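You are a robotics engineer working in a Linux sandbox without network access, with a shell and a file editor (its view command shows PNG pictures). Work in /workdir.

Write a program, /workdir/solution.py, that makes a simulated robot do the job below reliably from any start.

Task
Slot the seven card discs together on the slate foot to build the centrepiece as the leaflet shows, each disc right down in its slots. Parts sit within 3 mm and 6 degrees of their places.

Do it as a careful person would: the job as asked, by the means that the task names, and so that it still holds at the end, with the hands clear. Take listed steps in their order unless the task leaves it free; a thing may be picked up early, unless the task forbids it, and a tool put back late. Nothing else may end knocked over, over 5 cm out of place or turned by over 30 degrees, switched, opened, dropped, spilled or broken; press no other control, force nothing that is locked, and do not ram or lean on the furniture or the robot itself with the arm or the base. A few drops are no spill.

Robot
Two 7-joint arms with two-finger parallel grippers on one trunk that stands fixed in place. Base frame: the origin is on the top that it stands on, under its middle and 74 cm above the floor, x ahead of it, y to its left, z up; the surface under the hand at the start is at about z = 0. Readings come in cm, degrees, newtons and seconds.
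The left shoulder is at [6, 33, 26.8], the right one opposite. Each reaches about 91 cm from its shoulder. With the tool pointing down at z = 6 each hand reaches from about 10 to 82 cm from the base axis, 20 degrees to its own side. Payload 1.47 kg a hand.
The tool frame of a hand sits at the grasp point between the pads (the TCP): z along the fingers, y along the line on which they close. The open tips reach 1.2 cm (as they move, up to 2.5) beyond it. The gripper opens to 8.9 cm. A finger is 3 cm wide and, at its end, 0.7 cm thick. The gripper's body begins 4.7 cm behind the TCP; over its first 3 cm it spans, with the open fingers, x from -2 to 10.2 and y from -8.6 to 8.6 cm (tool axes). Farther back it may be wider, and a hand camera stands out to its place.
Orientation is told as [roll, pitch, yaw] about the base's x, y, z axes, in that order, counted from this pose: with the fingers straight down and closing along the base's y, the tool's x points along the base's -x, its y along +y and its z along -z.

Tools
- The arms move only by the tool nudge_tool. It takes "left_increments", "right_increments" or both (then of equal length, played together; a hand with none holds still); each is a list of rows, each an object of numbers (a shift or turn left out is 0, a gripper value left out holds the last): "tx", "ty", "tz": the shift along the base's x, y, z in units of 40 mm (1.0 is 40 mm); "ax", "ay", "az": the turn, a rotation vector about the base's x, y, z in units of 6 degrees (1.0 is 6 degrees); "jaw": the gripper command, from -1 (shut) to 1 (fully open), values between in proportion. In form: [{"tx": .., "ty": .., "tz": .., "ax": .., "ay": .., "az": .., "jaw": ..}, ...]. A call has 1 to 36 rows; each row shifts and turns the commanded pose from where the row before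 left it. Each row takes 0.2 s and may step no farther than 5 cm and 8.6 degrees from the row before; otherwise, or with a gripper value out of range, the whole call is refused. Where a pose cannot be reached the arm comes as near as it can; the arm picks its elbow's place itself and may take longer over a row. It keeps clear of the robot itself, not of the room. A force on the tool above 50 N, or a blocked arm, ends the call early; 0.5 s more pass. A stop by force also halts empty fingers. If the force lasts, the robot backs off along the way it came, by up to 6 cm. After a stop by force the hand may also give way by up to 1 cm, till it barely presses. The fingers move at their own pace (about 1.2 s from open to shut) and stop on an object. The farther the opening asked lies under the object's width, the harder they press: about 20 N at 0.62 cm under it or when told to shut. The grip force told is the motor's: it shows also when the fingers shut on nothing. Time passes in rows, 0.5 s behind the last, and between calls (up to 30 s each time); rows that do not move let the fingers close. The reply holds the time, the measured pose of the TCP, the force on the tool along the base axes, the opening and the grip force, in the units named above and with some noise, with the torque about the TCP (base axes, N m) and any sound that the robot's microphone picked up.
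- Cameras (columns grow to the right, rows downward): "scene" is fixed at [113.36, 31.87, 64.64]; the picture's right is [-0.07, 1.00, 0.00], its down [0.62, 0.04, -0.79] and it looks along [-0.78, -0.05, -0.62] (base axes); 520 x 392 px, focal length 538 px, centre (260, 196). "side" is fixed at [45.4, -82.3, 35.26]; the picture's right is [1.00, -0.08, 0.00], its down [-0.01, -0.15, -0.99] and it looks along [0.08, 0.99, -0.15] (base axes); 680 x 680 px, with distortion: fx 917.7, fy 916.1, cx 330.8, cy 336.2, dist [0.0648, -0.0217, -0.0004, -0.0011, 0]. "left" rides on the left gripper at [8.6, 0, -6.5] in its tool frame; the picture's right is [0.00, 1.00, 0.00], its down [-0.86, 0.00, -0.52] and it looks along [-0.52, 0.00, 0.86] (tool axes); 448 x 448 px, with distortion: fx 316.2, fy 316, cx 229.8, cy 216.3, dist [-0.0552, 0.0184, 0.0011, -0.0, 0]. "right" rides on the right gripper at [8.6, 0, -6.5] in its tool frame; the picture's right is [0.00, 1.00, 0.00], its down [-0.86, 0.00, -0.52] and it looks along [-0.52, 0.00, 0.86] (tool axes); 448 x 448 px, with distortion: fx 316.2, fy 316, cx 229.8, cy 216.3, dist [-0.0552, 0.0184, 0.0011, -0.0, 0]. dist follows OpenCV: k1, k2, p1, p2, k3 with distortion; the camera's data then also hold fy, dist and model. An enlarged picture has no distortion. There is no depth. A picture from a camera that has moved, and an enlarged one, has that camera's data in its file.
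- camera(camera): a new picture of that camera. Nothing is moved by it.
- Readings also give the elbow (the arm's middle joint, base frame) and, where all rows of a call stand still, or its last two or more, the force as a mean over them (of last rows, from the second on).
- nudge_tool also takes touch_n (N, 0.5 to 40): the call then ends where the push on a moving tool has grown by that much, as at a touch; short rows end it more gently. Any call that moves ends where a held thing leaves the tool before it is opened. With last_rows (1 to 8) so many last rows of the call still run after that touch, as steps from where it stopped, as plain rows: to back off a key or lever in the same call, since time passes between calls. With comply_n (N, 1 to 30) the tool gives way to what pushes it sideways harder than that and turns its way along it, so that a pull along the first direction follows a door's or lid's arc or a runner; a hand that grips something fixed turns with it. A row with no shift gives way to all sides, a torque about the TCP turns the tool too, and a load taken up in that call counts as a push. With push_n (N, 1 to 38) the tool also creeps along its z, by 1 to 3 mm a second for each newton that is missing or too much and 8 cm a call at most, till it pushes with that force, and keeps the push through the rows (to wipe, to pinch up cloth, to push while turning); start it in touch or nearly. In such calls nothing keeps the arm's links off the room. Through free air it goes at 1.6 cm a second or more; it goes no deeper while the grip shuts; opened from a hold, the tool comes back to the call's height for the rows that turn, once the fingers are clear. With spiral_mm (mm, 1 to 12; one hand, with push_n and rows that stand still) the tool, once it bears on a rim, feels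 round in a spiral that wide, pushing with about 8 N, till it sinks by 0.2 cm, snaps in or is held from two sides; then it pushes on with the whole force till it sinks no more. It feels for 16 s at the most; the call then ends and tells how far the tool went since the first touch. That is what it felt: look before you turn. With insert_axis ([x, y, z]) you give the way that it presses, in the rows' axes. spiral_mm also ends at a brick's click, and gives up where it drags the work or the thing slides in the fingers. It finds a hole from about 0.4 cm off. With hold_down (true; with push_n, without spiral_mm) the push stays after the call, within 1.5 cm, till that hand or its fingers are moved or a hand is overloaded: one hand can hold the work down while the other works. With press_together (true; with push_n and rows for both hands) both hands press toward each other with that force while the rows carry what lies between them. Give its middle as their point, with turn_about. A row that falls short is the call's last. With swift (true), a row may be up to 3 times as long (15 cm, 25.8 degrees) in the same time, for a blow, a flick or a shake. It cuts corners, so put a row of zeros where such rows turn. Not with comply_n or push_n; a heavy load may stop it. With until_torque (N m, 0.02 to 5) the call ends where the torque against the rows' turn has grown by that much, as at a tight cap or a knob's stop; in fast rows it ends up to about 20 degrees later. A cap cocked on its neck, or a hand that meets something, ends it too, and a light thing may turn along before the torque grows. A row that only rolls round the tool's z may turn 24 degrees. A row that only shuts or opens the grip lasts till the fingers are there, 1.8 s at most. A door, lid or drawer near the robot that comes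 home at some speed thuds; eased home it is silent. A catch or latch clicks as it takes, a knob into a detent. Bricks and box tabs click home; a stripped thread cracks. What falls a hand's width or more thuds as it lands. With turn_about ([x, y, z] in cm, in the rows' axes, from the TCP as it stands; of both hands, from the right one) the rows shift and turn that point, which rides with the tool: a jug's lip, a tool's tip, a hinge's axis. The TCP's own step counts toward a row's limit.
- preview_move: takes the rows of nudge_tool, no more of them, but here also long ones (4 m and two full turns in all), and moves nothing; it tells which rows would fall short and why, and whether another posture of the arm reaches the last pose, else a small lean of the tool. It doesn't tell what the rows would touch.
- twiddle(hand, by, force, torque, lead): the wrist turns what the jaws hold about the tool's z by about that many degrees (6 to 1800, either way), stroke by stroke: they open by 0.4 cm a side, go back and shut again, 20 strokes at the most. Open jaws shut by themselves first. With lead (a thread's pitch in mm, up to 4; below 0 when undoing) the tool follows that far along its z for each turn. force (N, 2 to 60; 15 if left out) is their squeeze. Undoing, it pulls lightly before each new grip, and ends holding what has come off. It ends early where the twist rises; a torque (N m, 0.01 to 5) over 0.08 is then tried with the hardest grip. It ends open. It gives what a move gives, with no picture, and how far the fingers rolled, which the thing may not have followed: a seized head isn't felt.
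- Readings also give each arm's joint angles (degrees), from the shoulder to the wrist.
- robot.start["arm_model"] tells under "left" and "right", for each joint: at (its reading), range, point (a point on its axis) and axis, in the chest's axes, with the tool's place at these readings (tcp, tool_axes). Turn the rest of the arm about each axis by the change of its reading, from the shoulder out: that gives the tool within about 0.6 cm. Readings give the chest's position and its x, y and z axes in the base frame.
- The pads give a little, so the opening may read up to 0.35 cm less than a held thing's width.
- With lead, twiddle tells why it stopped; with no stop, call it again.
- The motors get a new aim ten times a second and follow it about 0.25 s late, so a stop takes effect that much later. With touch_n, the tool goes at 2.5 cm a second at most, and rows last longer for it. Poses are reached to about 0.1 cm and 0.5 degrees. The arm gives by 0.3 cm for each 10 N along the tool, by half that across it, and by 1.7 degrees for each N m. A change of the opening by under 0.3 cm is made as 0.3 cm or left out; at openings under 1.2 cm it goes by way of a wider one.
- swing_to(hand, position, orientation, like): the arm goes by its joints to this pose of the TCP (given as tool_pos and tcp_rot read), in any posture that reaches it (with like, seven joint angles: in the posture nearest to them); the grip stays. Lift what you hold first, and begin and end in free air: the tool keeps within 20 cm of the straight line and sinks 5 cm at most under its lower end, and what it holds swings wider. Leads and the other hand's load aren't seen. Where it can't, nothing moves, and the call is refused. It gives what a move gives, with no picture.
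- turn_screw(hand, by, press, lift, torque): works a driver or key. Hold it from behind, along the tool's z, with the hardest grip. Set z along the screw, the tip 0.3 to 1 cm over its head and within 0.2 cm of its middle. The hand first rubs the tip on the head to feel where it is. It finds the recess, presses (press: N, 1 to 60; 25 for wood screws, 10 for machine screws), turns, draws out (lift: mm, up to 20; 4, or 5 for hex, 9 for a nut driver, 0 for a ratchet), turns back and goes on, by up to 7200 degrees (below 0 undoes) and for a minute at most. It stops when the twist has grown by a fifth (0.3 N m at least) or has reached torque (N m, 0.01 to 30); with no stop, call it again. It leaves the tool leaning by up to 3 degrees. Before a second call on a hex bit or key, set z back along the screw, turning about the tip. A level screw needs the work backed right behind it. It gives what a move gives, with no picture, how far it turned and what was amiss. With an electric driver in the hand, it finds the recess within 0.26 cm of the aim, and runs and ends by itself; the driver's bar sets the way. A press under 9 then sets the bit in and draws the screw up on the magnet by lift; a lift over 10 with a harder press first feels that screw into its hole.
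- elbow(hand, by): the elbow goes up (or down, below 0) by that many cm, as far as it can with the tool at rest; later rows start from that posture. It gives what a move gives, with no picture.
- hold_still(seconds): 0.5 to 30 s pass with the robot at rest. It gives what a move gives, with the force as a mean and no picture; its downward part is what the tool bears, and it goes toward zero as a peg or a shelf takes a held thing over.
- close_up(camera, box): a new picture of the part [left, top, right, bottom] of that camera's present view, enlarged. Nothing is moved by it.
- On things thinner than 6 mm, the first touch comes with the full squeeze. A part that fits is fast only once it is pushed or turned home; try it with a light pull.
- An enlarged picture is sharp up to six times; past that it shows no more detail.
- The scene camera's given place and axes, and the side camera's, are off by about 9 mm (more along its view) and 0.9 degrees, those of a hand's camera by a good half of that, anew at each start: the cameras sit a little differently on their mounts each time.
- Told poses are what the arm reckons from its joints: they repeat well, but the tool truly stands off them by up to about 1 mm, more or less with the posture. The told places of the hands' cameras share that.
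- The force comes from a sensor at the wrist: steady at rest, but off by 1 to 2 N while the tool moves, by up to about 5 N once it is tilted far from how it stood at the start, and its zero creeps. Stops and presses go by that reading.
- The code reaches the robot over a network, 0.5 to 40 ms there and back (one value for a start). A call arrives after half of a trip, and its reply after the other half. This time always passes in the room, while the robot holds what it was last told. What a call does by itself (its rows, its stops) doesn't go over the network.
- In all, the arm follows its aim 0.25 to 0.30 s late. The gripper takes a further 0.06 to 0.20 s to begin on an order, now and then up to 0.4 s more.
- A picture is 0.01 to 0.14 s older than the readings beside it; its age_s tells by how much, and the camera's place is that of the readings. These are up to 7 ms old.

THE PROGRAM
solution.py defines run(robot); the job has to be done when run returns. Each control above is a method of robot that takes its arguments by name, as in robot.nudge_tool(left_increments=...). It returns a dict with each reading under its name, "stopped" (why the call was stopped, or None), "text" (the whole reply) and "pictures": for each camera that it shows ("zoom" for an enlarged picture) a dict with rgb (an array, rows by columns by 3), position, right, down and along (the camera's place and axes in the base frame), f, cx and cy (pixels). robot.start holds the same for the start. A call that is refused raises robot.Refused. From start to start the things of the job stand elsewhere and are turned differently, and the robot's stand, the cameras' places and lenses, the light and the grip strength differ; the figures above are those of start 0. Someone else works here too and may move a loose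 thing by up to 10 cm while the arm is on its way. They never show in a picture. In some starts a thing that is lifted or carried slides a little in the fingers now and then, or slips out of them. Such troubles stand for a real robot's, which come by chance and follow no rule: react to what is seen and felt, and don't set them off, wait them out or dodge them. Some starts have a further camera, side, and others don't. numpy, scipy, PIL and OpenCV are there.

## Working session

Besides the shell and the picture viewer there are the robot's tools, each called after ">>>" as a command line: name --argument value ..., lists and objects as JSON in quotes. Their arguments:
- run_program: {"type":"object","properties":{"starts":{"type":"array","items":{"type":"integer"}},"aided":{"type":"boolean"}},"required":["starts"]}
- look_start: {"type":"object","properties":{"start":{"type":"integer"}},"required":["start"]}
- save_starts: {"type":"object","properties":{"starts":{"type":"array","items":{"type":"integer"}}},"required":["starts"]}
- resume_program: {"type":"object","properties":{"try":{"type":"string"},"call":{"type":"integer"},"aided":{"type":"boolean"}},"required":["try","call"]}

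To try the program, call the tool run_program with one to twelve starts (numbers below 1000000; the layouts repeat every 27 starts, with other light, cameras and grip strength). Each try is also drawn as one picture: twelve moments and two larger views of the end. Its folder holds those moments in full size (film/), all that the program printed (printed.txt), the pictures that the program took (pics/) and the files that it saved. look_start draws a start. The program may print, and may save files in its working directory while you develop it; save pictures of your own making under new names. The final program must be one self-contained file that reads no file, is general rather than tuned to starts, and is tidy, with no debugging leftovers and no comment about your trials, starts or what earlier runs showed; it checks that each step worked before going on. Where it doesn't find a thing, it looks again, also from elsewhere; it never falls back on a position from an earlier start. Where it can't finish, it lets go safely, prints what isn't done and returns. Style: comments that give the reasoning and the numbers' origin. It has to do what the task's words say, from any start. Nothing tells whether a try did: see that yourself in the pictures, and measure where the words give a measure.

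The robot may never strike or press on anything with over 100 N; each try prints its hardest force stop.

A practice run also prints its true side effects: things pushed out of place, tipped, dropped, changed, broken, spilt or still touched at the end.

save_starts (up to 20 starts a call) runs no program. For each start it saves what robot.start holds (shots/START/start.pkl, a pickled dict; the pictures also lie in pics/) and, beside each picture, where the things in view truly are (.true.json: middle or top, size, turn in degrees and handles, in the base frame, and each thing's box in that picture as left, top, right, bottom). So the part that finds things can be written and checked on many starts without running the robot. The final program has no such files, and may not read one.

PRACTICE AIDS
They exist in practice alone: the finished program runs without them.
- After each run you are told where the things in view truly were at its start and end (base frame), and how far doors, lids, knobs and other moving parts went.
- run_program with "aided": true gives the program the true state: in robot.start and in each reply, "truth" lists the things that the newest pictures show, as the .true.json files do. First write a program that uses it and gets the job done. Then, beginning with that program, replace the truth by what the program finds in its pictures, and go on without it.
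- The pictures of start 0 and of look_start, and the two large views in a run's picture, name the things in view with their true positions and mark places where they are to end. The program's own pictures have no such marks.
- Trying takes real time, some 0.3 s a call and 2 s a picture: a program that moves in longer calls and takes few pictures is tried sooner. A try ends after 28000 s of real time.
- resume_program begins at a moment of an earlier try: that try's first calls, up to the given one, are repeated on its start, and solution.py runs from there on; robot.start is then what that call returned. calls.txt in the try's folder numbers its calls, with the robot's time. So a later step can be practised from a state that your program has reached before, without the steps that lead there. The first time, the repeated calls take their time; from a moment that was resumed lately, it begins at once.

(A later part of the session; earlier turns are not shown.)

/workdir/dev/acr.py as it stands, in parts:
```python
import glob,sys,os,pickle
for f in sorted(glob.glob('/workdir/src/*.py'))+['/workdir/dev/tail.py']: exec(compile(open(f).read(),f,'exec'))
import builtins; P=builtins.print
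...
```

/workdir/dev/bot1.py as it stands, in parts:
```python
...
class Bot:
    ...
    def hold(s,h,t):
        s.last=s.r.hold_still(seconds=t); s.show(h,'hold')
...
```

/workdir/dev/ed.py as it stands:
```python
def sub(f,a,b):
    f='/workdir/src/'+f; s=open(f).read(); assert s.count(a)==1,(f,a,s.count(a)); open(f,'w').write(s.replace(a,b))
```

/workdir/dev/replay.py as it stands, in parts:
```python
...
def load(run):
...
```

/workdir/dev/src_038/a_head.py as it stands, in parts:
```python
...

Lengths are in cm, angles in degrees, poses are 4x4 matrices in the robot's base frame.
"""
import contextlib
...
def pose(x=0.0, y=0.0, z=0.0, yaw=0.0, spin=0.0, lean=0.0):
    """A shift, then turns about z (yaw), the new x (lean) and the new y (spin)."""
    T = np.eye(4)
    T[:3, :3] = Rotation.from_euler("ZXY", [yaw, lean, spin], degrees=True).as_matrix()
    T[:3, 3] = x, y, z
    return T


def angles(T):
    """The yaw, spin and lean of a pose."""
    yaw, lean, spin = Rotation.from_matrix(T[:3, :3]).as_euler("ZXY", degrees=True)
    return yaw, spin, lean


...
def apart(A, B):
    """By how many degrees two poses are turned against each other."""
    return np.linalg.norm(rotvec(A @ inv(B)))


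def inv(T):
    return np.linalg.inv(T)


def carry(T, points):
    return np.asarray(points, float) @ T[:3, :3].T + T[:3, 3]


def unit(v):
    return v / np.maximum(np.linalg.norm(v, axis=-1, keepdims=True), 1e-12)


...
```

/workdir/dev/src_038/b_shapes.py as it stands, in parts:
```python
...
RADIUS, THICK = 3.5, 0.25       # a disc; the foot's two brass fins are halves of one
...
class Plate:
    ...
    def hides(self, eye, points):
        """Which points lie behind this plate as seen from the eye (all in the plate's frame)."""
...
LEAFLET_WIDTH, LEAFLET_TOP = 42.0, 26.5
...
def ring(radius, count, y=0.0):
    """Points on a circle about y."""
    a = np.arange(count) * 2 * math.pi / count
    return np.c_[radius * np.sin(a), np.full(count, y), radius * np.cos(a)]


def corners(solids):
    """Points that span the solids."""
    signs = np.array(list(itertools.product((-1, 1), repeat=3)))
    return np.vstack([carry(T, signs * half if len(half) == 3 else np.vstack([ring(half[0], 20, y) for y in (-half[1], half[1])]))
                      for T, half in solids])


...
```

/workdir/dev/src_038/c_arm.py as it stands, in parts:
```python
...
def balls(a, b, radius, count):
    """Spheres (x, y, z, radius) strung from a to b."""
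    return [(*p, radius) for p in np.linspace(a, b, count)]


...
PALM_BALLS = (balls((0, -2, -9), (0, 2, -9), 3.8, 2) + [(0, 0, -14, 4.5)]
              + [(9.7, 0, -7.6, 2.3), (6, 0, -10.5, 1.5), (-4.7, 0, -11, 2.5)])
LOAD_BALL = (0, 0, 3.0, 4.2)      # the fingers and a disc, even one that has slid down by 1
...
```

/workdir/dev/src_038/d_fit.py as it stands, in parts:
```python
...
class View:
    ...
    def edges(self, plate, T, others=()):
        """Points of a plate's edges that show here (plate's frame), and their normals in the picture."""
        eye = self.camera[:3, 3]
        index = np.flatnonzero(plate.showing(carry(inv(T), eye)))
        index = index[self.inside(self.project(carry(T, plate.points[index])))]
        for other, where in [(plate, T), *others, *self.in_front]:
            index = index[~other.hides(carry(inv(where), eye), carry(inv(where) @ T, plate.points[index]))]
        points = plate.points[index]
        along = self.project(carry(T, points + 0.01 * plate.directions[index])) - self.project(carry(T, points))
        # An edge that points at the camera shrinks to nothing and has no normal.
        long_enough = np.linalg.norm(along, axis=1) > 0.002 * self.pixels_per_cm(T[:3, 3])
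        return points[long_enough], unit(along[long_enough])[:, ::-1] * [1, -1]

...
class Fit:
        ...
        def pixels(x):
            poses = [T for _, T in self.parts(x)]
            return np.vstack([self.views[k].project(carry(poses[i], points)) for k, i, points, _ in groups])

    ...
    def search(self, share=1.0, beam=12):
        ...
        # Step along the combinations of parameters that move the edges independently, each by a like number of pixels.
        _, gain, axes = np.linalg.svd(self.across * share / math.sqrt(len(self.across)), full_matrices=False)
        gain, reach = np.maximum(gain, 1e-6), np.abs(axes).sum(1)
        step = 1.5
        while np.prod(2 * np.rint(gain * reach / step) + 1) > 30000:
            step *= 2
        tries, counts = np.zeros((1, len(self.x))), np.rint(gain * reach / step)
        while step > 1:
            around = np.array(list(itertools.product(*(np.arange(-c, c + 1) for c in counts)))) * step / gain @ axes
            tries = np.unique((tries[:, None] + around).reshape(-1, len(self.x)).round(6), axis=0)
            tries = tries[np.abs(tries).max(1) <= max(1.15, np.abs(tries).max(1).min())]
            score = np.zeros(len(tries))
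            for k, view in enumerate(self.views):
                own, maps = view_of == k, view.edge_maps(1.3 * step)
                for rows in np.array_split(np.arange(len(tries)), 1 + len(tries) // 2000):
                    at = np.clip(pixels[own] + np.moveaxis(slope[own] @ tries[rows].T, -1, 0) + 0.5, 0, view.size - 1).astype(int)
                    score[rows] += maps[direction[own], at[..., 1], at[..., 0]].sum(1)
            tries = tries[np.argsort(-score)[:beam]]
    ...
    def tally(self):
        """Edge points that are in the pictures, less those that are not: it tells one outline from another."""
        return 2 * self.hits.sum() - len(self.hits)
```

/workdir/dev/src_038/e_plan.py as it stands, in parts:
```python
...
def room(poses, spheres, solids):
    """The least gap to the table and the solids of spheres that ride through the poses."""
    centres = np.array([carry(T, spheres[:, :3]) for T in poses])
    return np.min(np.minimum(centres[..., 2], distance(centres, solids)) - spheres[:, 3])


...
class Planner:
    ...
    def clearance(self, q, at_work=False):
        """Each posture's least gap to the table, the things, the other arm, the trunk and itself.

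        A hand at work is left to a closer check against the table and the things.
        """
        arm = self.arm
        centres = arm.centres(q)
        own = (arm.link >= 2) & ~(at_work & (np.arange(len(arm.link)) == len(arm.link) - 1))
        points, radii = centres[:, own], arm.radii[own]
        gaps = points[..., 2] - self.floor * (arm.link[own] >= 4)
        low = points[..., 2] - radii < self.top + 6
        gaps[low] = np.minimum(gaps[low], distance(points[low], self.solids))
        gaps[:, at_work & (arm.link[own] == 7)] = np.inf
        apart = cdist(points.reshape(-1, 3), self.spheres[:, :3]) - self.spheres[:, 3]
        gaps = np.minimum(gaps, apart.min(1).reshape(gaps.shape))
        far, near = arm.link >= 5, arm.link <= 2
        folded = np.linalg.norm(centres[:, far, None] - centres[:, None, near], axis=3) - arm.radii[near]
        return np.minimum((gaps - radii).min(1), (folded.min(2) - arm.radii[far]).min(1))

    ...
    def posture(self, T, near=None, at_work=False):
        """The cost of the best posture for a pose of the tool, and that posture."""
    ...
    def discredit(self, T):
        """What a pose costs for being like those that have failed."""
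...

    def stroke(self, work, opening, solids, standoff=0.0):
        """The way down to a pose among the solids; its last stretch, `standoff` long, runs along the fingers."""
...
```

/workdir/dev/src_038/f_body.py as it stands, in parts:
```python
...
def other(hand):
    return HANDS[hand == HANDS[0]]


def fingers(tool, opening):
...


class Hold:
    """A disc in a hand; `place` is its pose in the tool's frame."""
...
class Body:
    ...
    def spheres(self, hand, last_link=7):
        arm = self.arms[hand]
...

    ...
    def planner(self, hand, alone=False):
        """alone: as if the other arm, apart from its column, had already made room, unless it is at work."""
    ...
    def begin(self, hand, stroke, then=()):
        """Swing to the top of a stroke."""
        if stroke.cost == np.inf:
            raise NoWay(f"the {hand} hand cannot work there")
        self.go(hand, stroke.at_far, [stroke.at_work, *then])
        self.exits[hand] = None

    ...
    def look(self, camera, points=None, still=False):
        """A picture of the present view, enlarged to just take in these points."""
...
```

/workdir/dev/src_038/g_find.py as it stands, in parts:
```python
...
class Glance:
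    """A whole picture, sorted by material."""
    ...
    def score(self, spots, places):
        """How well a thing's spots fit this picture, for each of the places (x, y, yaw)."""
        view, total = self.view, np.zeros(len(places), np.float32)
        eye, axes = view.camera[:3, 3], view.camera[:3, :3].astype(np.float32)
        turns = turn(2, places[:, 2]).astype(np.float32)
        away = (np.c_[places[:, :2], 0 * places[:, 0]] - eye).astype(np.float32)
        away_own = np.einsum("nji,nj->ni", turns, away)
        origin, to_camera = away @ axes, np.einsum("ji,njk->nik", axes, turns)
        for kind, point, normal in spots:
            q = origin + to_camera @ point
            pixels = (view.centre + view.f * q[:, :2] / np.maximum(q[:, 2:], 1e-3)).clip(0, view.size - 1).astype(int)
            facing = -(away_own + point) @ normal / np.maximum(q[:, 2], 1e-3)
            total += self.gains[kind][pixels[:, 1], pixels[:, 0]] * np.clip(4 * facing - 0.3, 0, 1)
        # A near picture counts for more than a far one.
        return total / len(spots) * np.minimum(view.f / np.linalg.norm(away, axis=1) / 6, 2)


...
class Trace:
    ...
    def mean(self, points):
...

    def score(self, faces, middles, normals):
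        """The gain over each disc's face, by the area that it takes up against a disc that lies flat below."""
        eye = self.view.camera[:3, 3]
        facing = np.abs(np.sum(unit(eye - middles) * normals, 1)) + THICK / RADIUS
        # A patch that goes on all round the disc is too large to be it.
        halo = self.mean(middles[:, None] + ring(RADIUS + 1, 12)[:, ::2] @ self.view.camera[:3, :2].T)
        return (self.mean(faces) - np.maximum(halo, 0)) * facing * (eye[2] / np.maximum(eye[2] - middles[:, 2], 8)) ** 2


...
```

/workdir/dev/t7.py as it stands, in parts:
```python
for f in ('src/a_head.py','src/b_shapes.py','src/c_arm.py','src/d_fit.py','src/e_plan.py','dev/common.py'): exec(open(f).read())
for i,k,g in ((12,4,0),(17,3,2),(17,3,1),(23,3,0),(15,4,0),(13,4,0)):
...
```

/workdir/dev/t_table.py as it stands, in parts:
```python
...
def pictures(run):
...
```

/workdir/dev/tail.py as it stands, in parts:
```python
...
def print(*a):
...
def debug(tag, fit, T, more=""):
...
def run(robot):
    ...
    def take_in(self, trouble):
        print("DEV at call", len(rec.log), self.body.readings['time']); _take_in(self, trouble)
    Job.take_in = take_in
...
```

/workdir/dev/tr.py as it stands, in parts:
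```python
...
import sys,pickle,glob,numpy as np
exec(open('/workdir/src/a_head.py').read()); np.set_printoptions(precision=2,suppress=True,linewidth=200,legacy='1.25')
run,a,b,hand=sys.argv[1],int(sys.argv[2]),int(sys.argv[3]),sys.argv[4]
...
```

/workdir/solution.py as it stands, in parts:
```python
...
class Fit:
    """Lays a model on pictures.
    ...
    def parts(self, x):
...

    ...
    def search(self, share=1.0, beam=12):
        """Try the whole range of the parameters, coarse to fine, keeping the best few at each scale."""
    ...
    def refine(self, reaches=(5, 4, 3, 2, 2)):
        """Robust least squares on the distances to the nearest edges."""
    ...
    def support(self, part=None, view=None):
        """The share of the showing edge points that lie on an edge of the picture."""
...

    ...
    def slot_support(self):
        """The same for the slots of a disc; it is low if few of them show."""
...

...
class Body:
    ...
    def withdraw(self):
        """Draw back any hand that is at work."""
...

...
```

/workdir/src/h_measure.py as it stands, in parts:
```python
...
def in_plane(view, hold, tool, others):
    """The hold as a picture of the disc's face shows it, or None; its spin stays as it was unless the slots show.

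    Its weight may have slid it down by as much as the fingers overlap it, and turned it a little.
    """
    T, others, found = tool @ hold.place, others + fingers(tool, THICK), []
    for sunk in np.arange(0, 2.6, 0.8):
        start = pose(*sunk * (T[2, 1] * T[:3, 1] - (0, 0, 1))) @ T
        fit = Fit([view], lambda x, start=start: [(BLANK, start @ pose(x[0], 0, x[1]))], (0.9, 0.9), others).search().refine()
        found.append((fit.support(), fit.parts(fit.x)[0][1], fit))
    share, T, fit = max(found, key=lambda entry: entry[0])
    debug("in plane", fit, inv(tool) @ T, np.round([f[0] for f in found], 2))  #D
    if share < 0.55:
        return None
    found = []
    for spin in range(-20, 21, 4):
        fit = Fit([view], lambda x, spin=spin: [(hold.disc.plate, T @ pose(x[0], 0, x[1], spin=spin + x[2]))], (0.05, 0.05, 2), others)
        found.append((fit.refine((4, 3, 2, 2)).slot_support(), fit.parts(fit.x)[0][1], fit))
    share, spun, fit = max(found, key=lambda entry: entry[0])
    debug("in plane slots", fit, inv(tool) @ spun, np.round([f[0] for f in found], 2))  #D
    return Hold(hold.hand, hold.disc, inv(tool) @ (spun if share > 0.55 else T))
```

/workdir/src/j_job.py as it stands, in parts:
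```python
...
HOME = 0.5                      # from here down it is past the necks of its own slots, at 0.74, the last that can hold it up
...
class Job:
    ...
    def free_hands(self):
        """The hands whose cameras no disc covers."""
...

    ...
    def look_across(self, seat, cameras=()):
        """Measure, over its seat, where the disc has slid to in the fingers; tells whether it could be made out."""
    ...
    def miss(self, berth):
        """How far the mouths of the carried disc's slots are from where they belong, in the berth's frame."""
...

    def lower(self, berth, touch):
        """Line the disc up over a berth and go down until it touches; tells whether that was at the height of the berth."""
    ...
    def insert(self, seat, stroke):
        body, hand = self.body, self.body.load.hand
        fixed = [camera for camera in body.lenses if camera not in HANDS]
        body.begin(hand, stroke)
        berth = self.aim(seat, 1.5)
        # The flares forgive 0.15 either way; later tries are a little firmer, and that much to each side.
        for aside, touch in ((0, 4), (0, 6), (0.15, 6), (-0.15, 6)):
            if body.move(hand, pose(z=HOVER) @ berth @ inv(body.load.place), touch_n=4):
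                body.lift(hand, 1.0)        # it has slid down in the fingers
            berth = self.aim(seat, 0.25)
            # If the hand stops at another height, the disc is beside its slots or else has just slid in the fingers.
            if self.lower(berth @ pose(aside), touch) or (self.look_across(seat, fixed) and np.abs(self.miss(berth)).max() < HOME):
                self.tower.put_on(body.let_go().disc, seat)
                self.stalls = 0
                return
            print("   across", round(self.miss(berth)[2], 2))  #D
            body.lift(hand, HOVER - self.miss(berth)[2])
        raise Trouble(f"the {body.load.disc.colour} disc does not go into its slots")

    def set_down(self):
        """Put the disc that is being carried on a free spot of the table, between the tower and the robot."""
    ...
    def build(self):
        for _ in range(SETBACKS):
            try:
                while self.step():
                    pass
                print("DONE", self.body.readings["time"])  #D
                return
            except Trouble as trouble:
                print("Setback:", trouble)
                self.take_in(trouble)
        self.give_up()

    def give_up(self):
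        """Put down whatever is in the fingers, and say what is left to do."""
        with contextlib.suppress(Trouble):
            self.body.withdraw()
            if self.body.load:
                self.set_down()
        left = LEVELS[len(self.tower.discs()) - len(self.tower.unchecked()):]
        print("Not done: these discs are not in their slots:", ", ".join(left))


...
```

```bash
cd /workdir; cp -r src dev/src_040; cat > /tmp/e.py <<'EOF'
import sys; sys.path.insert(0,'dev')
from ed import sub
sub('a_head.py','''Lengths are in cm, angles in degrees, poses are 4x4 matrices in the robot's base frame.
"""''','''The foot, the racks and the leaflet are found by their colours, and then placed exactly by laying
their outlines on the edges in the hand cameras' pictures.  Each disc in the leaflet's order is
taken by its faces, measured in the fingers, lined up over its slots, lowered until it is felt to
be down, and checked in a new picture.  A step that fails raises a Trouble; what is known of the
things is then put right, and the next step is chosen afresh.  That way a thing that was moved is
looked for again, and a disc that was dropped is searched for and picked up from where it lies.

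Lengths are in cm, angles in degrees, poses are 4x4 matrices in the robot's base frame.
"""''')
sub('h_measure.py','''        found.append((fit.support(), fit.parts(fit.x)[0][1], fit))
    share, T, fit = max(found, key=lambda entry: entry[0])
    debug("in plane", fit, inv(tool) @ T, np.round([f[0] for f in found], 2))  #D
''','''        found.append((fit.support(), fit.parts(fit.x)[0][1]))
    share, T = max(found, key=lambda entry: entry[0])
    print("   in plane", (inv(tool) @ T)[:3, 3], np.round([f[0] for f in found], 2))  #D
''')
sub('h_measure.py','''        fit = Fit([view], lambda x, spin=spin: [(hold.disc.plate, T @ pose(x[0], 0, x[1], spin=spin + x[2]))], (0.05, 0.05, 2), others)
        found.append((fit.refine((4, 3, 2, 2)).slot_support(), fit.parts(fit.x)[0][1], fit))
    share, spun, fit = max(found, key=lambda entry: entry[0])
    debug("in plane slots", fit, inv(tool) @ spun, np.round([f[0] for f in found], 2))  #D
''','''        fit = Fit([view], lambda x, spin=spin: [(hold.disc.plate, T @ pose(x[0], 0, x[1], spin=spin + x[2]))],
                  (0.05, 0.05, 2), others).refine((4, 3, 2, 2))
        found.append((fit.slot_support(), fit.parts(fit.x)[0][1]))
    share, spun = max(found, key=lambda entry: entry[0])
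    print("   in plane slots", (inv(tool) @ spun)[:3, 3], np.round(angles(inv(tool) @ spun), 1), np.round([f[0] for f in found], 2))  #D
''')
sub('j_job.py','''                print("DONE", self.body.readings["time"])  #D
                return
            except Trouble as trouble:
''','''                print("DONE", self.body.readings["time"])  #D
                return print("All seven discs are down in their slots.")
            except Exception as trouble:        # a refused call or a fit that breaks down is a failed step like any other
''')
sub('j_job.py','''        with contextlib.suppress(Trouble):
            self.body.withdraw()
            if self.body.load:
                self.set_down()
''','''        for _ in range(3):          # each try draws new spots to put it on
            with contextlib.suppress(Trouble, self.body.robot.Refused):
                self.body.withdraw()
                if self.body.load:
                    self.set_down()
''')
EOF
python3 /tmp/e.py
python3 - <<'EOF'
p='/workdir/dev/tail.py'; s=open(p).read()
s=s.replace('''        print("DEV at call", len(rec.log), self.body.readings['time']); _take_in(self, trouble)''','''        if not isinstance(trouble, Trouble): print(traceback.format_exc())
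        print("DEV at call", len(rec.log), self.body.readings['time']); _take_in(self, trouble)''')
open(p,'w').write(s)
EOF
cat > dev/final.sh <<'EOF'
cd /workdir; cat src/*.py | grep -v '  #D$' > solution.py
python3 -c "import solution" && python3 dev/lint.py
EOF
cat > dev/lint.py <<'EOF'
import ast,re,builtins,symtable,collections
src=open('/workdir/solution.py').read(); tree=ast.parse(src)
loads=collections.Counter(n.id for n in ast.walk(tree) if isinstance(n,ast.Name) and isinstance(n.ctx,ast.Load))
attrs=collections.Counter(n.attr for n in ast.walk(tree) if isinstance(n,ast.Attribute) and isinstance(n.ctx,ast.Load))
top=set()
for n in tree.body:
    if isinstance(n,(ast.Import,ast.ImportFrom)): top|={(a.asname or a.name) for a in n.names}
    elif isinstance(n,(ast.FunctionDef,ast.ClassDef)): top.add(n.name)
    elif isinstance(n,ast.Assign): top|={m.id for t in n.targets for m in ast.walk(t) if isinstance(m,ast.Name)}
print('unused top',[t for t in top if not loads[t]])
print('unused methods',[f.name for c in tree.body if isinstance(c,ast.ClassDef) for f in c.body if isinstance(f,ast.FunctionDef) and not attrs[f.name] and f.name!='__init__'])
print('unused attrs',{n.attr for n in ast.walk(tree) if isinstance(n,ast.Attribute) and isinstance(n.ctx,ast.Store) and not attrs[n.attr]})
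def walk(t):
    for s in t.get_symbols():
        if s.is_global() and s.is_referenced() and s.get_name() not in top and not hasattr(builtins,s.get_name()): print('UNDEFINED',s.get_name(),t.get_name())
    for c in t.get_children(): walk(c)
walk(symtable.symtable(src,'s','exec'))
for f in ast.walk(tree):
    if isinstance(f,ast.FunctionDef):
        st={n.id for n in ast.walk(f) if isinstance(n,ast.Name) and isinstance(n.ctx,ast.Store)}|{a.arg for a in f.args.args}
        ld={n.id for n in ast.walk(f) if isinstance(n,ast.Name) and isinstance(n.ctx,ast.Load)}
        if st-ld-{'_','self'}: print('unused local',f.name,st-ld-{'_','self'})
        if st&top: print('shadows',f.name,st&top)
L=src.split('\n'); print(len(L),'lines; long:',[(i+1,len(l)) for i,l in enumerate(L) if len(l)>128])
print([l.strip()[:70] for l in L if re.search(r'print\(|debug|truth|#D|open\(|TODO',l)])
EOF
sh dev/final.sh
```

```text
unused top ['run']
unused methods []
unused attrs set()
UNDEFINED spin top
UNDEFINED flip top
UNDEFINED depth top
UNDEFINED lean top
UNDEFINED self top
shadows edges {'other'}
shadows search {'around'}
shadows clearance {'apart'}
shadows score {'facing'}
shadows score {'facing'}
2418 lines; long: [(269, 130), (417, 138), (682, 130), (1167, 131), (1362, 136), (1483, 136), (1683, 129), (1721, 134), (1863, 131), (1908, 134), (1911, 131), (2137, 129), (2158, 131), (2314, 131)]
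['print("The leaflet was not seen anywhere near the work.")', 'return print("All seven discs are down in their slots.")', 'print("Setback:", trouble)', 'print("Not done: these discs are not in their slots:", ", ".join(left)']
```

```bash
cd /workdir; awk 'length>128 && !/#D$/ {print FILENAME": "FNR": "$0}' src/*.py
```

```text
src/b_shapes.py: 163:     return np.vstack([carry(T, signs * half if len(half) == 3 else np.vstack([ring(half[0], 20, y) for y in (-half[1], half[1])]))
src/c_arm.py: 21:               balls((5.25, -6.6, 29.3), (-2.5, -6.6, 37.5), 5.0, 3) + [(-2.5, -5, 44, 4.8)] + balls((-2.5, 0, 40), (-2.5, 0, 47), 4.8, 2),
src/d_fit.py: 159:                     at = np.clip(pixels[own] + np.moveaxis(slope[own] @ tries[rows].T, -1, 0) + 0.5, 0, view.size - 1).astype(int)
src/f_body.py: 267:                 options = sorted(options + [(penalty + cost + planners[hand].discredit(T), hand, q)], key=lambda option: option[0])
src/g_find.py: 156:             starts = (starts[:, None] + np.array(list(itertools.product((-1, 0, 1), repeat=3))) * (step, step, 5 * step)).reshape(-1, 3)
src/h_measure.py: 41:     tallies = np.array([Fit(views, lambda x: [(plate, T @ pose(spin=spin + x[0]))], [2], others).refine([4]).tally() for spin in spins])
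src/i_holds.py: 136:         return [(penalty, Hold(other(hold.hand), hold.disc, to_taker @ hold.place)) for penalty, to_taker in self.offerings[key]]
src/i_holds.py: 174:                 cramped = min(room([tool], np.array([*PALM_BALLS, LOAD_BALL]), self.planners[load.hand].solids) for tool in tools) < 3
src/j_job.py: 128:         body.floor, self.glances = LEAFLET_TOP, [Glance(body.look(camera, still=True)) for camera in ("scene", *self.free_hands())]
src/j_job.py: 173:                 hidden |= np.any(np.linalg.norm(np.linspace(outline, eye, 20)[..., None, :] - arm[:, :3], axis=3) < arm[:, 3], (0, 2))
src/j_job.py: 176:                 penalty = up / 2 + 30 * hidden.mean() + 80 * max((0.7 if body.exits else 0.5) - abs(ray @ normal), 0) + 120 * alike
src/j_job.py: 410:                 more, there = planner.posture(path[-1], stroke.at_work, at_work=True) if stroke.cost < np.inf else (np.inf, None)
src/j_job.py: 432:             """A disc is best left with room for the open fingers round it, for the palm over it, and far from the table's edge."""
src/j_job.py: 591:             if self.lower(berth @ pose(aside), touch) or (self.look_across(seat, fixed) and np.abs(self.miss(berth)).max() < HOME):
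```

```bash
cd /workdir; cat > /tmp/e.py <<'EOF'
import sys; sys.path.insert(0,'dev')
from ed import sub
sub('b_shapes.py','''    signs = np.array(list(itertools.product((-1, 1), repeat=3)))
    return np.vstack([carry(T, signs * half if len(half) == 3 else np.vstack([ring(half[0], 20, y) for y in (-half[1], half[1])]))
                      for T, half in solids])
''','''    def span(half):
        if len(half) == 3:
            return np.array(list(itertools.product((-1, 1), repeat=3))) * half
        return np.vstack([ring(half[0], 20, y) for y in (-half[1], half[1])])

    return np.vstack([carry(T, span(half)) for T, half in solids])
''')
sub('c_arm.py','''5.0, 3) + [(-2.5, -5, 44, 4.8)] + balls((-2.5, 0, 40)''','''5.0, 3) + [(-2.5, -5, 44, 4.8)]
              + balls((-2.5, 0, 40)''')
sub('d_fit.py','''                    at = np.clip(pixels[own] + np.moveaxis(slope[own] @ tries[rows].T, -1, 0) + 0.5, 0, view.size - 1).astype(int)
''','''                    moved = pixels[own] + np.moveaxis(slope[own] @ tries[rows].T, -1, 0)
                    at = np.clip(moved + 0.5, 0, view.size - 1).astype(int)
''')
sub('d_fit.py','''        for other, where in [(plate, T), *others, *self.in_front]:
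            index = index[~other.hides(''','''        for hider, where in [(plate, T), *others, *self.in_front]:
            index = index[~hider.hides(''')
sub('d_fit.py','''            around = np.array(list(itertools.product(*(np.arange(-c, c + 1) for c in counts)))) * step / gain @ axes
            tries = np.unique((tries[:, None] + around)''','''            steps = np.array(list(itertools.product(*(np.arange(-c, c + 1) for c in counts)))) * step / gain @ axes
            tries = np.unique((tries[:, None] + steps)''')
sub('e_plan.py','''        apart = cdist(points.reshape(-1, 3), self.spheres[:, :3]) - self.spheres[:, 3]
        gaps = np.minimum(gaps, apart.min(1).reshape(gaps.shape))''','''        to_robot = cdist(points.reshape(-1, 3), self.spheres[:, :3]) - self.spheres[:, 3]
        gaps = np.minimum(gaps, to_robot.min(1).reshape(gaps.shape))''')
sub('f_body.py','''                options = sorted(options + [(penalty + cost + planners[hand].discredit(T), hand, q)], key=lambda option: option[0])
''','''                options.append((penalty + cost + planners[hand].discredit(T), hand, q))
                options.sort(key=lambda option: option[0])
''')
sub('g_find.py','''            starts = (starts[:, None] + np.array(list(itertools.product((-1, 0, 1), repeat=3))) * (step, step, 5 * step)).reshape(-1, 3)
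''','''            steps = np.array(list(itertools.product((-1, 0, 1), repeat=3))) * (step, step, 5 * step)
            starts = (starts[:, None] + steps).reshape(-1, 3)
''')
sub('g_find.py','''            facing = -(away_own + point) @ normal / np.maximum(q[:, 2], 1e-3)
            total += self.gains[kind][pixels[:, 1], pixels[:, 0]] * np.clip(4 * facing - 0.3, 0, 1)''','''            square_on = -(away_own + point) @ normal / np.maximum(q[:, 2], 1e-3)
            total += self.gains[kind][pixels[:, 1], pixels[:, 0]] * np.clip(4 * square_on - 0.3, 0, 1)''')
sub('g_find.py','''        facing = np.abs(np.sum(unit(eye - middles) * normals, 1)) + THICK / RADIUS''','''        square_on = np.abs(np.sum(unit(eye - middles) * normals, 1)) + THICK / RADIUS''')
sub('g_find.py','''np.maximum(halo, 0)) * facing * (''','''np.maximum(halo, 0)) * square_on * (''')
sub('h_measure.py','''[2], others).refine([4]).tally() for spin in spins])''','''[2], others).refine([4]).tally()
                        for spin in spins])''')
sub('i_holds.py','''        return [(penalty, Hold(other(hold.hand), hold.disc, to_taker @ hold.place)) for penalty, to_taker in self.offerings[key]]''','''        return [(penalty, Hold(other(hold.hand), hold.disc, to_taker @ hold.place))
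                for penalty, to_taker in self.offerings[key]]''')
sub('i_holds.py','''                cramped = min(room([tool], np.array([*PALM_BALLS, LOAD_BALL]), self.planners[load.hand].solids) for tool in tools) < 3
''','''                cramped = room(tools, np.array([*PALM_BALLS, LOAD_BALL]), self.planners[load.hand].solids) < 3
''')
sub('j_job.py','''        body.floor, self.glances = LEAFLET_TOP, [Glance(body.look(camera, still=True)) for camera in ("scene", *self.free_hands())]
''','''        body.floor = LEAFLET_TOP
        self.glances = [Glance(body.look(camera, still=True)) for camera in ("scene", *self.free_hands())]
''')
sub('j_job.py','''                hidden |= np.any(np.linalg.norm(np.linspace(outline, eye, 20)[..., None, :] - arm[:, :3], axis=3) < arm[:, 3], (0, 2))
''','''                sight = np.linspace(outline, eye, 20)
                hidden |= np.any(np.linalg.norm(sight[..., None, :] - arm[:, :3], axis=3) < arm[:, 3], (0, 2))
''')
sub('j_job.py','''                penalty = up / 2 + 30 * hidden.mean() + 80 * max((0.7 if body.exits else 0.5) - abs(ray @ normal), 0) + 120 * alike
''','''                edge_on = max((0.7 if body.exits else 0.5) - abs(ray @ normal), 0)
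                penalty = up / 2 + 30 * hidden.mean() + 80 * edge_on + 120 * alike
''')
sub('j_job.py','''                more, there = planner.posture(path[-1], stroke.at_work, at_work=True) if stroke.cost < np.inf else (np.inf, None)
''','''                if stroke.cost == np.inf:
                    continue
                more, there = planner.posture(path[-1], stroke.at_work, at_work=True)
''')
sub('j_job.py','''            """A disc is best left with room for the open fingers round it, for the palm over it, and far from the table's edge."""''','''            """A disc is best left with room for the open fingers and the palm, and far from the table's edge."""''')
sub('j_job.py','''            # If the hand stops at another height, the disc is beside its slots or else has just slid in the fingers.
            if self.lower(berth @ pose(aside), touch) or (self.look_across(seat, fixed) and np.abs(self.miss(berth)).max() < HOME):
''','''            home = self.lower(berth @ pose(aside), touch)
            # If the hand stops at another height, the disc is beside its slots or else has just slid in the fingers.
            if home or (self.look_across(seat, fixed) and np.abs(self.miss(berth)).max() < HOME):
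''')
EOF
python3 /tmp/e.py; sh dev/final.sh; sh dev/mk.sh rack,swing,tower
```

```text
unused top ['run']
unused methods []
unused attrs set()
UNDEFINED spin top
UNDEFINED flip top
UNDEFINED depth top
UNDEFINED lean top
UNDEFINED self top
2433 lines; long: []
['print("The leaflet was not seen anywhere near the work.")', 'return print("All seven discs are down in their slots.")', 'print("Setback:", trouble)', 'print("Not done: these discs are not in their slots:", ", ".join(left)']
```

>>> run_program --starts '[4,15,20,24]' --aided true

```text
start 4: the program ran to its end; ended at 1928 s after 1166 calls; force stops 0; side effects: none; picture: runs/041_start4/film.png
truly, at the start (base frame, cm): slate foot middle [47.9, 22.4, 2.8], turned 16.0 degrees; slotted disc middle [37.3, 10.7, 4.2], turned 54.0 degrees; slotted disc middle [51.5, 41.9, 4.2], turned 33.0 degrees; slotted disc middle [32.9, 13.9, 4.2], turned 54.0 degrees; slotted disc middle [57.5, 32.7, 4.2], turned 33.0 degrees; slotted disc middle [41.8, 7.4, 4.2], turned 54.0 degrees; slotted disc middle [54.5, 37.3, 4.2], turned 33.0 degrees; slotted disc middle [28.5, 17.2, 4.2], turned 54.0 degrees; leaflet middle [33.2, 47.5, 13.3], turned 37.0 degrees; disc rack middle [54.6, 37.3, 0.8], turned 33.0 degrees; disc rack middle [35.2, 12.4, 0.8], turned 54.0 degrees
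truly, at the end (base frame, cm): slate foot middle [47.9, 22.4, 2.8], turned 16.0 degrees; slotted disc middle [46.0, 21.8, 5.6], turned -74.0 degrees; slotted disc middle [49.9, 23.0, 5.6], turned -74.0 degrees; slotted disc middle [30.6, 5.8, 0.1], turned 62.0 degrees; slotted disc middle [57.5, 32.6, 4.2], turned 33.0 degrees; slotted disc middle [53.2, 6.9, 4.5], turned 17.0 degrees; slotted disc middle [54.6, 37.2, 4.2], turned 33.0 degrees; slotted disc middle [49.0, 20.5, 13.5], turned 17.0 degrees; disc rack middle [50.5, 16.0, 6.3], turned 18.0 degrees; disc rack middle [54.6, 37.2, 0.8], turned 33.0 degrees; leaflet middle [33.2, 47.5, 13.3], turned 37.0 degrees
EV drop rack pink [51.74 41.94 10.47] call 175
Setback: a pink disc has slipped out of the fingers
DEV at call 177 250.3
Setback: a pink disc had to be shifted
DEV at call 196 284.5
Setback: a pink disc has slipped out of the fingers
DEV at call 219 316.6
Setback: a pink disc has slipped out of the fingers
DEV at call 244 352.4
Setback: a pink disc has slipped out of the fingers
DEV at call 269 388.9
Setback: a pink disc has slipped out of the fingers
DEV at call 299 430.4
Setback: a pink disc has slipped out of the fingers
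DEV at call 326 468.2
Setback: a pink disc has slipped out of the fingers
DEV at call 352 505.7
Setback: a pink disc has slipped out of the fingers
DEV at call 382 546.0
Setback: the fingers did not close on the pink disc
DEV at call 412 590.4
Setback: a pink disc has slipped out of the fingers
DEV at call 430 620.3
DEV drop rack grey [32.68 13.97 12.09] call 543
Setback: a grey disc has slipped out of the fingers
DEV at call 545 809.2
Setback: the foot is not where it was
DEV at call 574 851.9
Setback: the foot is not where it was
DEV at call 589 867.8
Setback: the foot is not where it was
DEV at call 604 883.1
Setback: a grey disc has slipped out of the fingers
DEV at call 630 926.2
Setback: the foot was not found
DEV at call 671 998.4
Setback: the foot was not found
DEV at call 712 1071.5
Setback: the foot was not found
DEV at call 756 1154.0
Setback: the foot was not found
DEV at call 797 1228.9
Setback: a grey disc is not where it was
DEV at call 841 1290.9
Setback: a grey disc had to be shifted
DEV at call 861 1332.4
Setback: a grey disc has slipped out of the fingers
DEV at call 892 1379.9
Setback: the left hand cannot work there
DEV at call 932 1442.1
Setback: a grey disc had to be shifted
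DEV at call 943 1490.6
Setback: a grey disc has slipped out of the fingers
DEV at call 968 1530.3
Setback: a grey disc has slipped out of the fingers
DEV at call 995 1576.2
Setback: the left hand cannot work there
DEV at call 1033 1632.2
Setback: a grey disc had to be shifted
DEV at call 1043 1681.8
Setback: a grey disc has slipped out of the fingers
DEV at call 1070 1727.6
Setback: the left hand cannot work there
DEV at call 1104 1781.7
Setback: a grey disc had to be shifted
DEV at call 1114 1829.0
Setback: a grey disc has slipped out of the fingers
DEV at call 1137 1873.4
Setback: a grey disc has slipped out of the fingers
DEV at call 1165 1926.2
Not done: these discs are not in their slots: grey, grey, green, green, gold
calls 1166 cpu 528

start 15: the program ran to its end; ended at 1180 s after 793 calls; force stops 0; side effects: none; picture: runs/041_start15/film.png
truly, at the start (base frame, cm): slate foot middle [22.5, -29.3, 2.8], turned -38.0 degrees; slotted disc middle [7.8, -13.6, 4.2], turned -67.0 degrees; slotted disc middle [39.8, -47.4, 4.2], turned -67.0 degrees; slotted disc middle [12.9, -11.5, 4.2], turned -67.0 degrees; slotted disc middle [29.7, -51.8, 4.2], turned -67.0 degrees; slotted disc middle [2.7, -15.7, 4.2], turned -67.0 degrees; slotted disc middle [34.8, -49.6, 4.2], turned -67.0 degrees; slotted disc middle [17.9, -9.3, 4.2], turned -67.0 degrees; leaflet middle [45.7, 0.3, 13.3], turned -24.0 degrees; disc rack middle [34.8, -49.7, 0.8], turned -67.0 degrees; disc rack middle [10.4, -12.6, 0.8], turned -67.0 degrees
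truly, at the end (base frame, cm): slate foot middle [22.7, -29.2, 2.8], turned -37.0 degrees; slotted disc middle [24.3, -30.4, 5.6], turned -127.0 degrees; slotted disc middle [21.1, -28.0, 5.6], turned 53.0 degrees; slotted disc middle [23.9, -27.6, 9.2], turned -37.0 degrees; slotted disc middle [21.5, -30.8, 9.2], turned -37.0 degrees; slotted disc middle [21.1, -28.0, 12.8], turned 53.0 degrees; slotted disc middle [24.3, -30.4, 12.8], turned -127.0 degrees; slotted disc middle [22.7, -29.2, 16.8], turned -37.0 degrees; leaflet middle [45.7, 0.3, 13.3], turned -24.0 degrees; disc rack middle [10.4, -12.6, 0.8], turned -67.0 degrees
DEV drop rack pink [  7.9  -13.42   7.47] call 59
Setback: the pink disc does not go into its slots
DEV at call 124 162.9
DEV drop rack pink [ 39.79 -47.67   6.91] call 213
DEV drop tower grey [ 23.91 -27.29  13.49] call 269
Setback: a grey disc has slipped out of the fingers
DEV at call 271 344.3
DEV drop tower grey [ 21.6  -31.12  13.41] call 379
Setback: a grey disc has slipped out of the fingers
DEV at call 381 505.4
DEV drop tower green [ 24.72 -29.83  19.43] call 467
Setback: a green disc has slipped out of the fingers
DEV at call 469 630.3
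DEV drop rack green [  2.93 -15.79  12.1 ] call 548
Setback: a green disc has slipped out of the fingers
DEV at call 550 740.0
Setback: the green disc has moved
DEV at call 582 802.9
Setback: a green disc is not where it was
DEV at call 588 812.5
Setback: a green disc had to be shifted
DEV at call 616 895.7
Setback: a green disc has slipped out of the fingers
DEV at call 642 948.0
DEV drop tower gold [ 22.8  -29.13  20.35] call 769
Setback: a gold disc has slipped out of the fingers
DEV at call 771 1149.8
DONE 1179.5
calls 793 cpu 206

start 20: the program ran to its end; ended at 987 s after 664 calls; force stops 0; side effects: none; picture: runs/041_start20/film.png
truly, at the start (base frame, cm): slate foot middle [19.1, -9.5, 2.8], turned -97.0 degrees; slotted disc middle [15.7, 10.7, 4.2], turned -95.0 degrees; slotted disc middle [27.3, -23.6, 4.2], turned -87.0 degrees; slotted disc middle [21.2, 10.2, 4.2], turned -95.0 degrees; slotted disc middle [16.4, -24.2, 4.2], turned -87.0 degrees; slotted disc middle [10.2, 11.2, 4.2], turned -95.0 degrees; slotted disc middle [21.9, -23.9, 4.2], turned -87.0 degrees; slotted disc middle [26.7, 9.7, 4.2], turned -95.0 degrees; leaflet middle [51.5, -1.3, 13.3], turned -102.0 degrees; disc rack middle [21.9, -24.0, 0.8], turned -87.0 degrees; disc rack middle [18.4, 10.3, 0.8], turned -95.0 degrees
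truly, at the end (base frame, cm): slate foot middle [19.1, -9.5, 2.8], turned -97.0 degrees; slotted disc middle [19.4, -7.5, 5.6], turned -7.0 degrees; slotted disc middle [18.8, -11.5, 5.6], turned 173.0 degrees; slotted disc middle [17.1, -9.3, 9.2], turned 83.0 degrees; slotted disc middle [21.1, -9.8, 9.2], turned -98.0 degrees; slotted disc middle [18.8, -11.5, 12.8], turned 172.0 degrees; slotted disc middle [19.4, -7.5, 12.8], turned -8.0 degrees; slotted disc middle [19.1, -9.5, 16.8], turned -98.0 degrees; disc rack middle [21.8, -24.0, 0.8], turned -86.0 degrees; disc rack middle [18.2, 10.3, 0.8], turned -95.0 degrees; leaflet middle [51.5, -1.3, 13.3], turned -102.0 degrees
DEV drop swing pink [ 20.95 -15.14  13.17] call 58
Setback: a pink disc has slipped out of the fingers
DEV at call 60 90.9
DEV drop tower pink [19.48 -7.41 11.7 ] call 209
Setback: a pink disc has slipped out of the fingers
DEV at call 211 325.3
DEV drop swing grey [ 16.66 -21.08  14.48] call 244
Setback: a grey disc has slipped out of the fingers
DEV at call 246 377.4
Setback: a grey disc has slipped out of the fingers
DEV at call 321 485.1
DEV drop rack grey [20.76 10.01 10.44] call 350
Setback: a grey disc has slipped out of the fingers
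DEV at call 352 529.3
Setback: a grey disc had to be shifted
DEV at call 375 576.3
Setback: a grey disc had to be shifted
DEV at call 395 616.2
Setback: the right hand cannot work there
DEV at call 410 639.8
DEV drop tower green [19.43 -7.51 16.82] call 496
Setback: a green disc has slipped out of the fingers
DEV at call 498 771.7
DEV drop tower green [ 19.03 -11.07  16.04] call 546
DEV drop rack gold [26.81  9.87 12.12] call 617
Setback: a gold disc has slipped out of the fingers
DEV at call 619 923.4
DONE 986.9
calls 664 cpu 139

start 24: the program ran to its end; ended at 1602 s after 1048 calls; force stops 0; side effects: none; picture: runs/041_start24/film.png
truly, at the start (base frame, cm): slate foot middle [16.5, -2.8, 2.8], turned -86.0 degrees; slotted disc middle [8.7, 18.4, 4.2], turned -78.0 degrees; slotted disc middle [26.1, -20.0, 4.2], turned -93.0 degrees; slotted disc middle [14.1, 19.5, 4.2], turned -78.0 degrees; slotted disc middle [15.1, -19.4, 4.2], turned -93.0 degrees; slotted disc middle [3.3, 17.2, 4.2], turned -78.0 degrees; slotted disc middle [20.6, -19.7, 4.2], turned -93.0 degrees; slotted disc middle [19.5, 20.7, 4.2], turned -78.0 degrees; leaflet middle [52.7, -8.2, 13.3], turned -109.0 degrees; disc rack middle [20.6, -19.8, 0.8], turned -93.0 degrees
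truly, at the end (base frame, cm): slate foot middle [16.5, -2.8, 2.8], turned -86.0 degrees; slotted disc middle [16.7, -4.9, 5.6], turned 4.0 degrees; slotted disc middle [16.4, -0.7, 5.6], turned 4.0 degrees; slotted disc middle [14.1, 19.5, 4.2], turned -78.0 degrees; slotted disc middle [5.0, -14.0, 0.1], turned -49.0 degrees; slotted disc middle [3.3, 17.2, 4.2], turned -78.0 degrees; slotted disc middle [20.6, -19.7, 4.2], turned -93.0 degrees; slotted disc middle [19.5, 20.7, 4.2], turned -78.0 degrees; disc rack middle [20.6, -19.9, 0.8], turned -93.0 degrees; disc rack middle [11.4, 18.9, 0.8], turned -78.0 degrees; leaflet middle [52.7, -8.2, 13.3], turned -109.0 degrees
truly, parts that move: window handle turns from 0 (shut) to 90 (open) degrees: 0 at the start, 0 to 0 on the way, 0 at the end
DEV drop swing pink [20.07 -8.73 14.19] call 55
Setback: a pink disc has slipped out of the fingers
DEV at call 57 80.3
DEV drop tower pink [16.6  -4.96 11.06] call 180
Setback: a pink disc has slipped out of the fingers
DEV at call 182 280.3
DEV drop tower grey [18.8  -2.24 15.81] call 282
Setback: a grey disc has slipped out of the fingers
DEV at call 284 426.7
Setback: the foot is not where it was
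DEV at call 351 528.8
Setback: the foot is not where it was
DEV at call 366 553.4
Setback: the foot is not where it was
DEV at call 384 577.8
Setback: the foot is not where it was
DEV at call 398 600.6
Setback: a grey disc was set down
DEV at call 411 623.4
Setback: the foot is not where it was
DEV at call 444 669.5
Setback: the foot is not where it was
DEV at call 456 686.5
Setback: the foot is not where it was
DEV at call 468 703.9
Setback: the foot is not where it was
DEV at call 480 721.1
Setback: a grey disc was set down
DEV at call 493 742.7
Setback: the foot is not where it was
DEV at call 528 791.6
Setback: the foot is not where it was
DEV at call 547 817.9
Setback: the foot is not where it was
DEV at call 567 845.9
Setback: the foot is not where it was
DEV at call 582 869.0
Setback: a grey disc was set down
DEV at call 595 891.1
Setback: the foot is not where it was
DEV at call 635 947.1
Setback: the foot is not where it was
DEV at call 654 975.0
Setback: the foot is not where it was
DEV at call 668 997.2
Setback: the foot is not where it was
DEV at call 686 1020.9
Setback: a grey disc was set down
DEV at call 701 1048.3
Setback: the foot is not where it was
DEV at call 732 1088.0
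Setback: the foot was not found
DEV at call 773 1160.7
Setback: a grey disc has slipped out of the fingers
DEV at call 826 1247.1
Setback: the foot is not where it was
DEV at call 896 1354.0
Setback: the foot is not where it was
DEV at call 908 1372.3
Setback: the foot is not where it was
DEV at call 920 1389.9
Setback: the foot is not where it was
DEV at call 932 1407.2
Setback: a grey disc was set down
DEV at call 945 1428.4
Setback: the foot is not where it was
DEV at call 993 1509.3
Setback: the foot is not where it was
DEV at call 1006 1530.5
Setback: the foot is not where it was
DEV at call 1020 1554.8
Setback: the foot is not where it was
DEV at call 1033 1574.9
Setback: a grey disc was set down
DEV at call 1048 1602.1
Not done: these discs are not in their slots: grey, grey, green, green, gold
calls 1048 cpu 322
```

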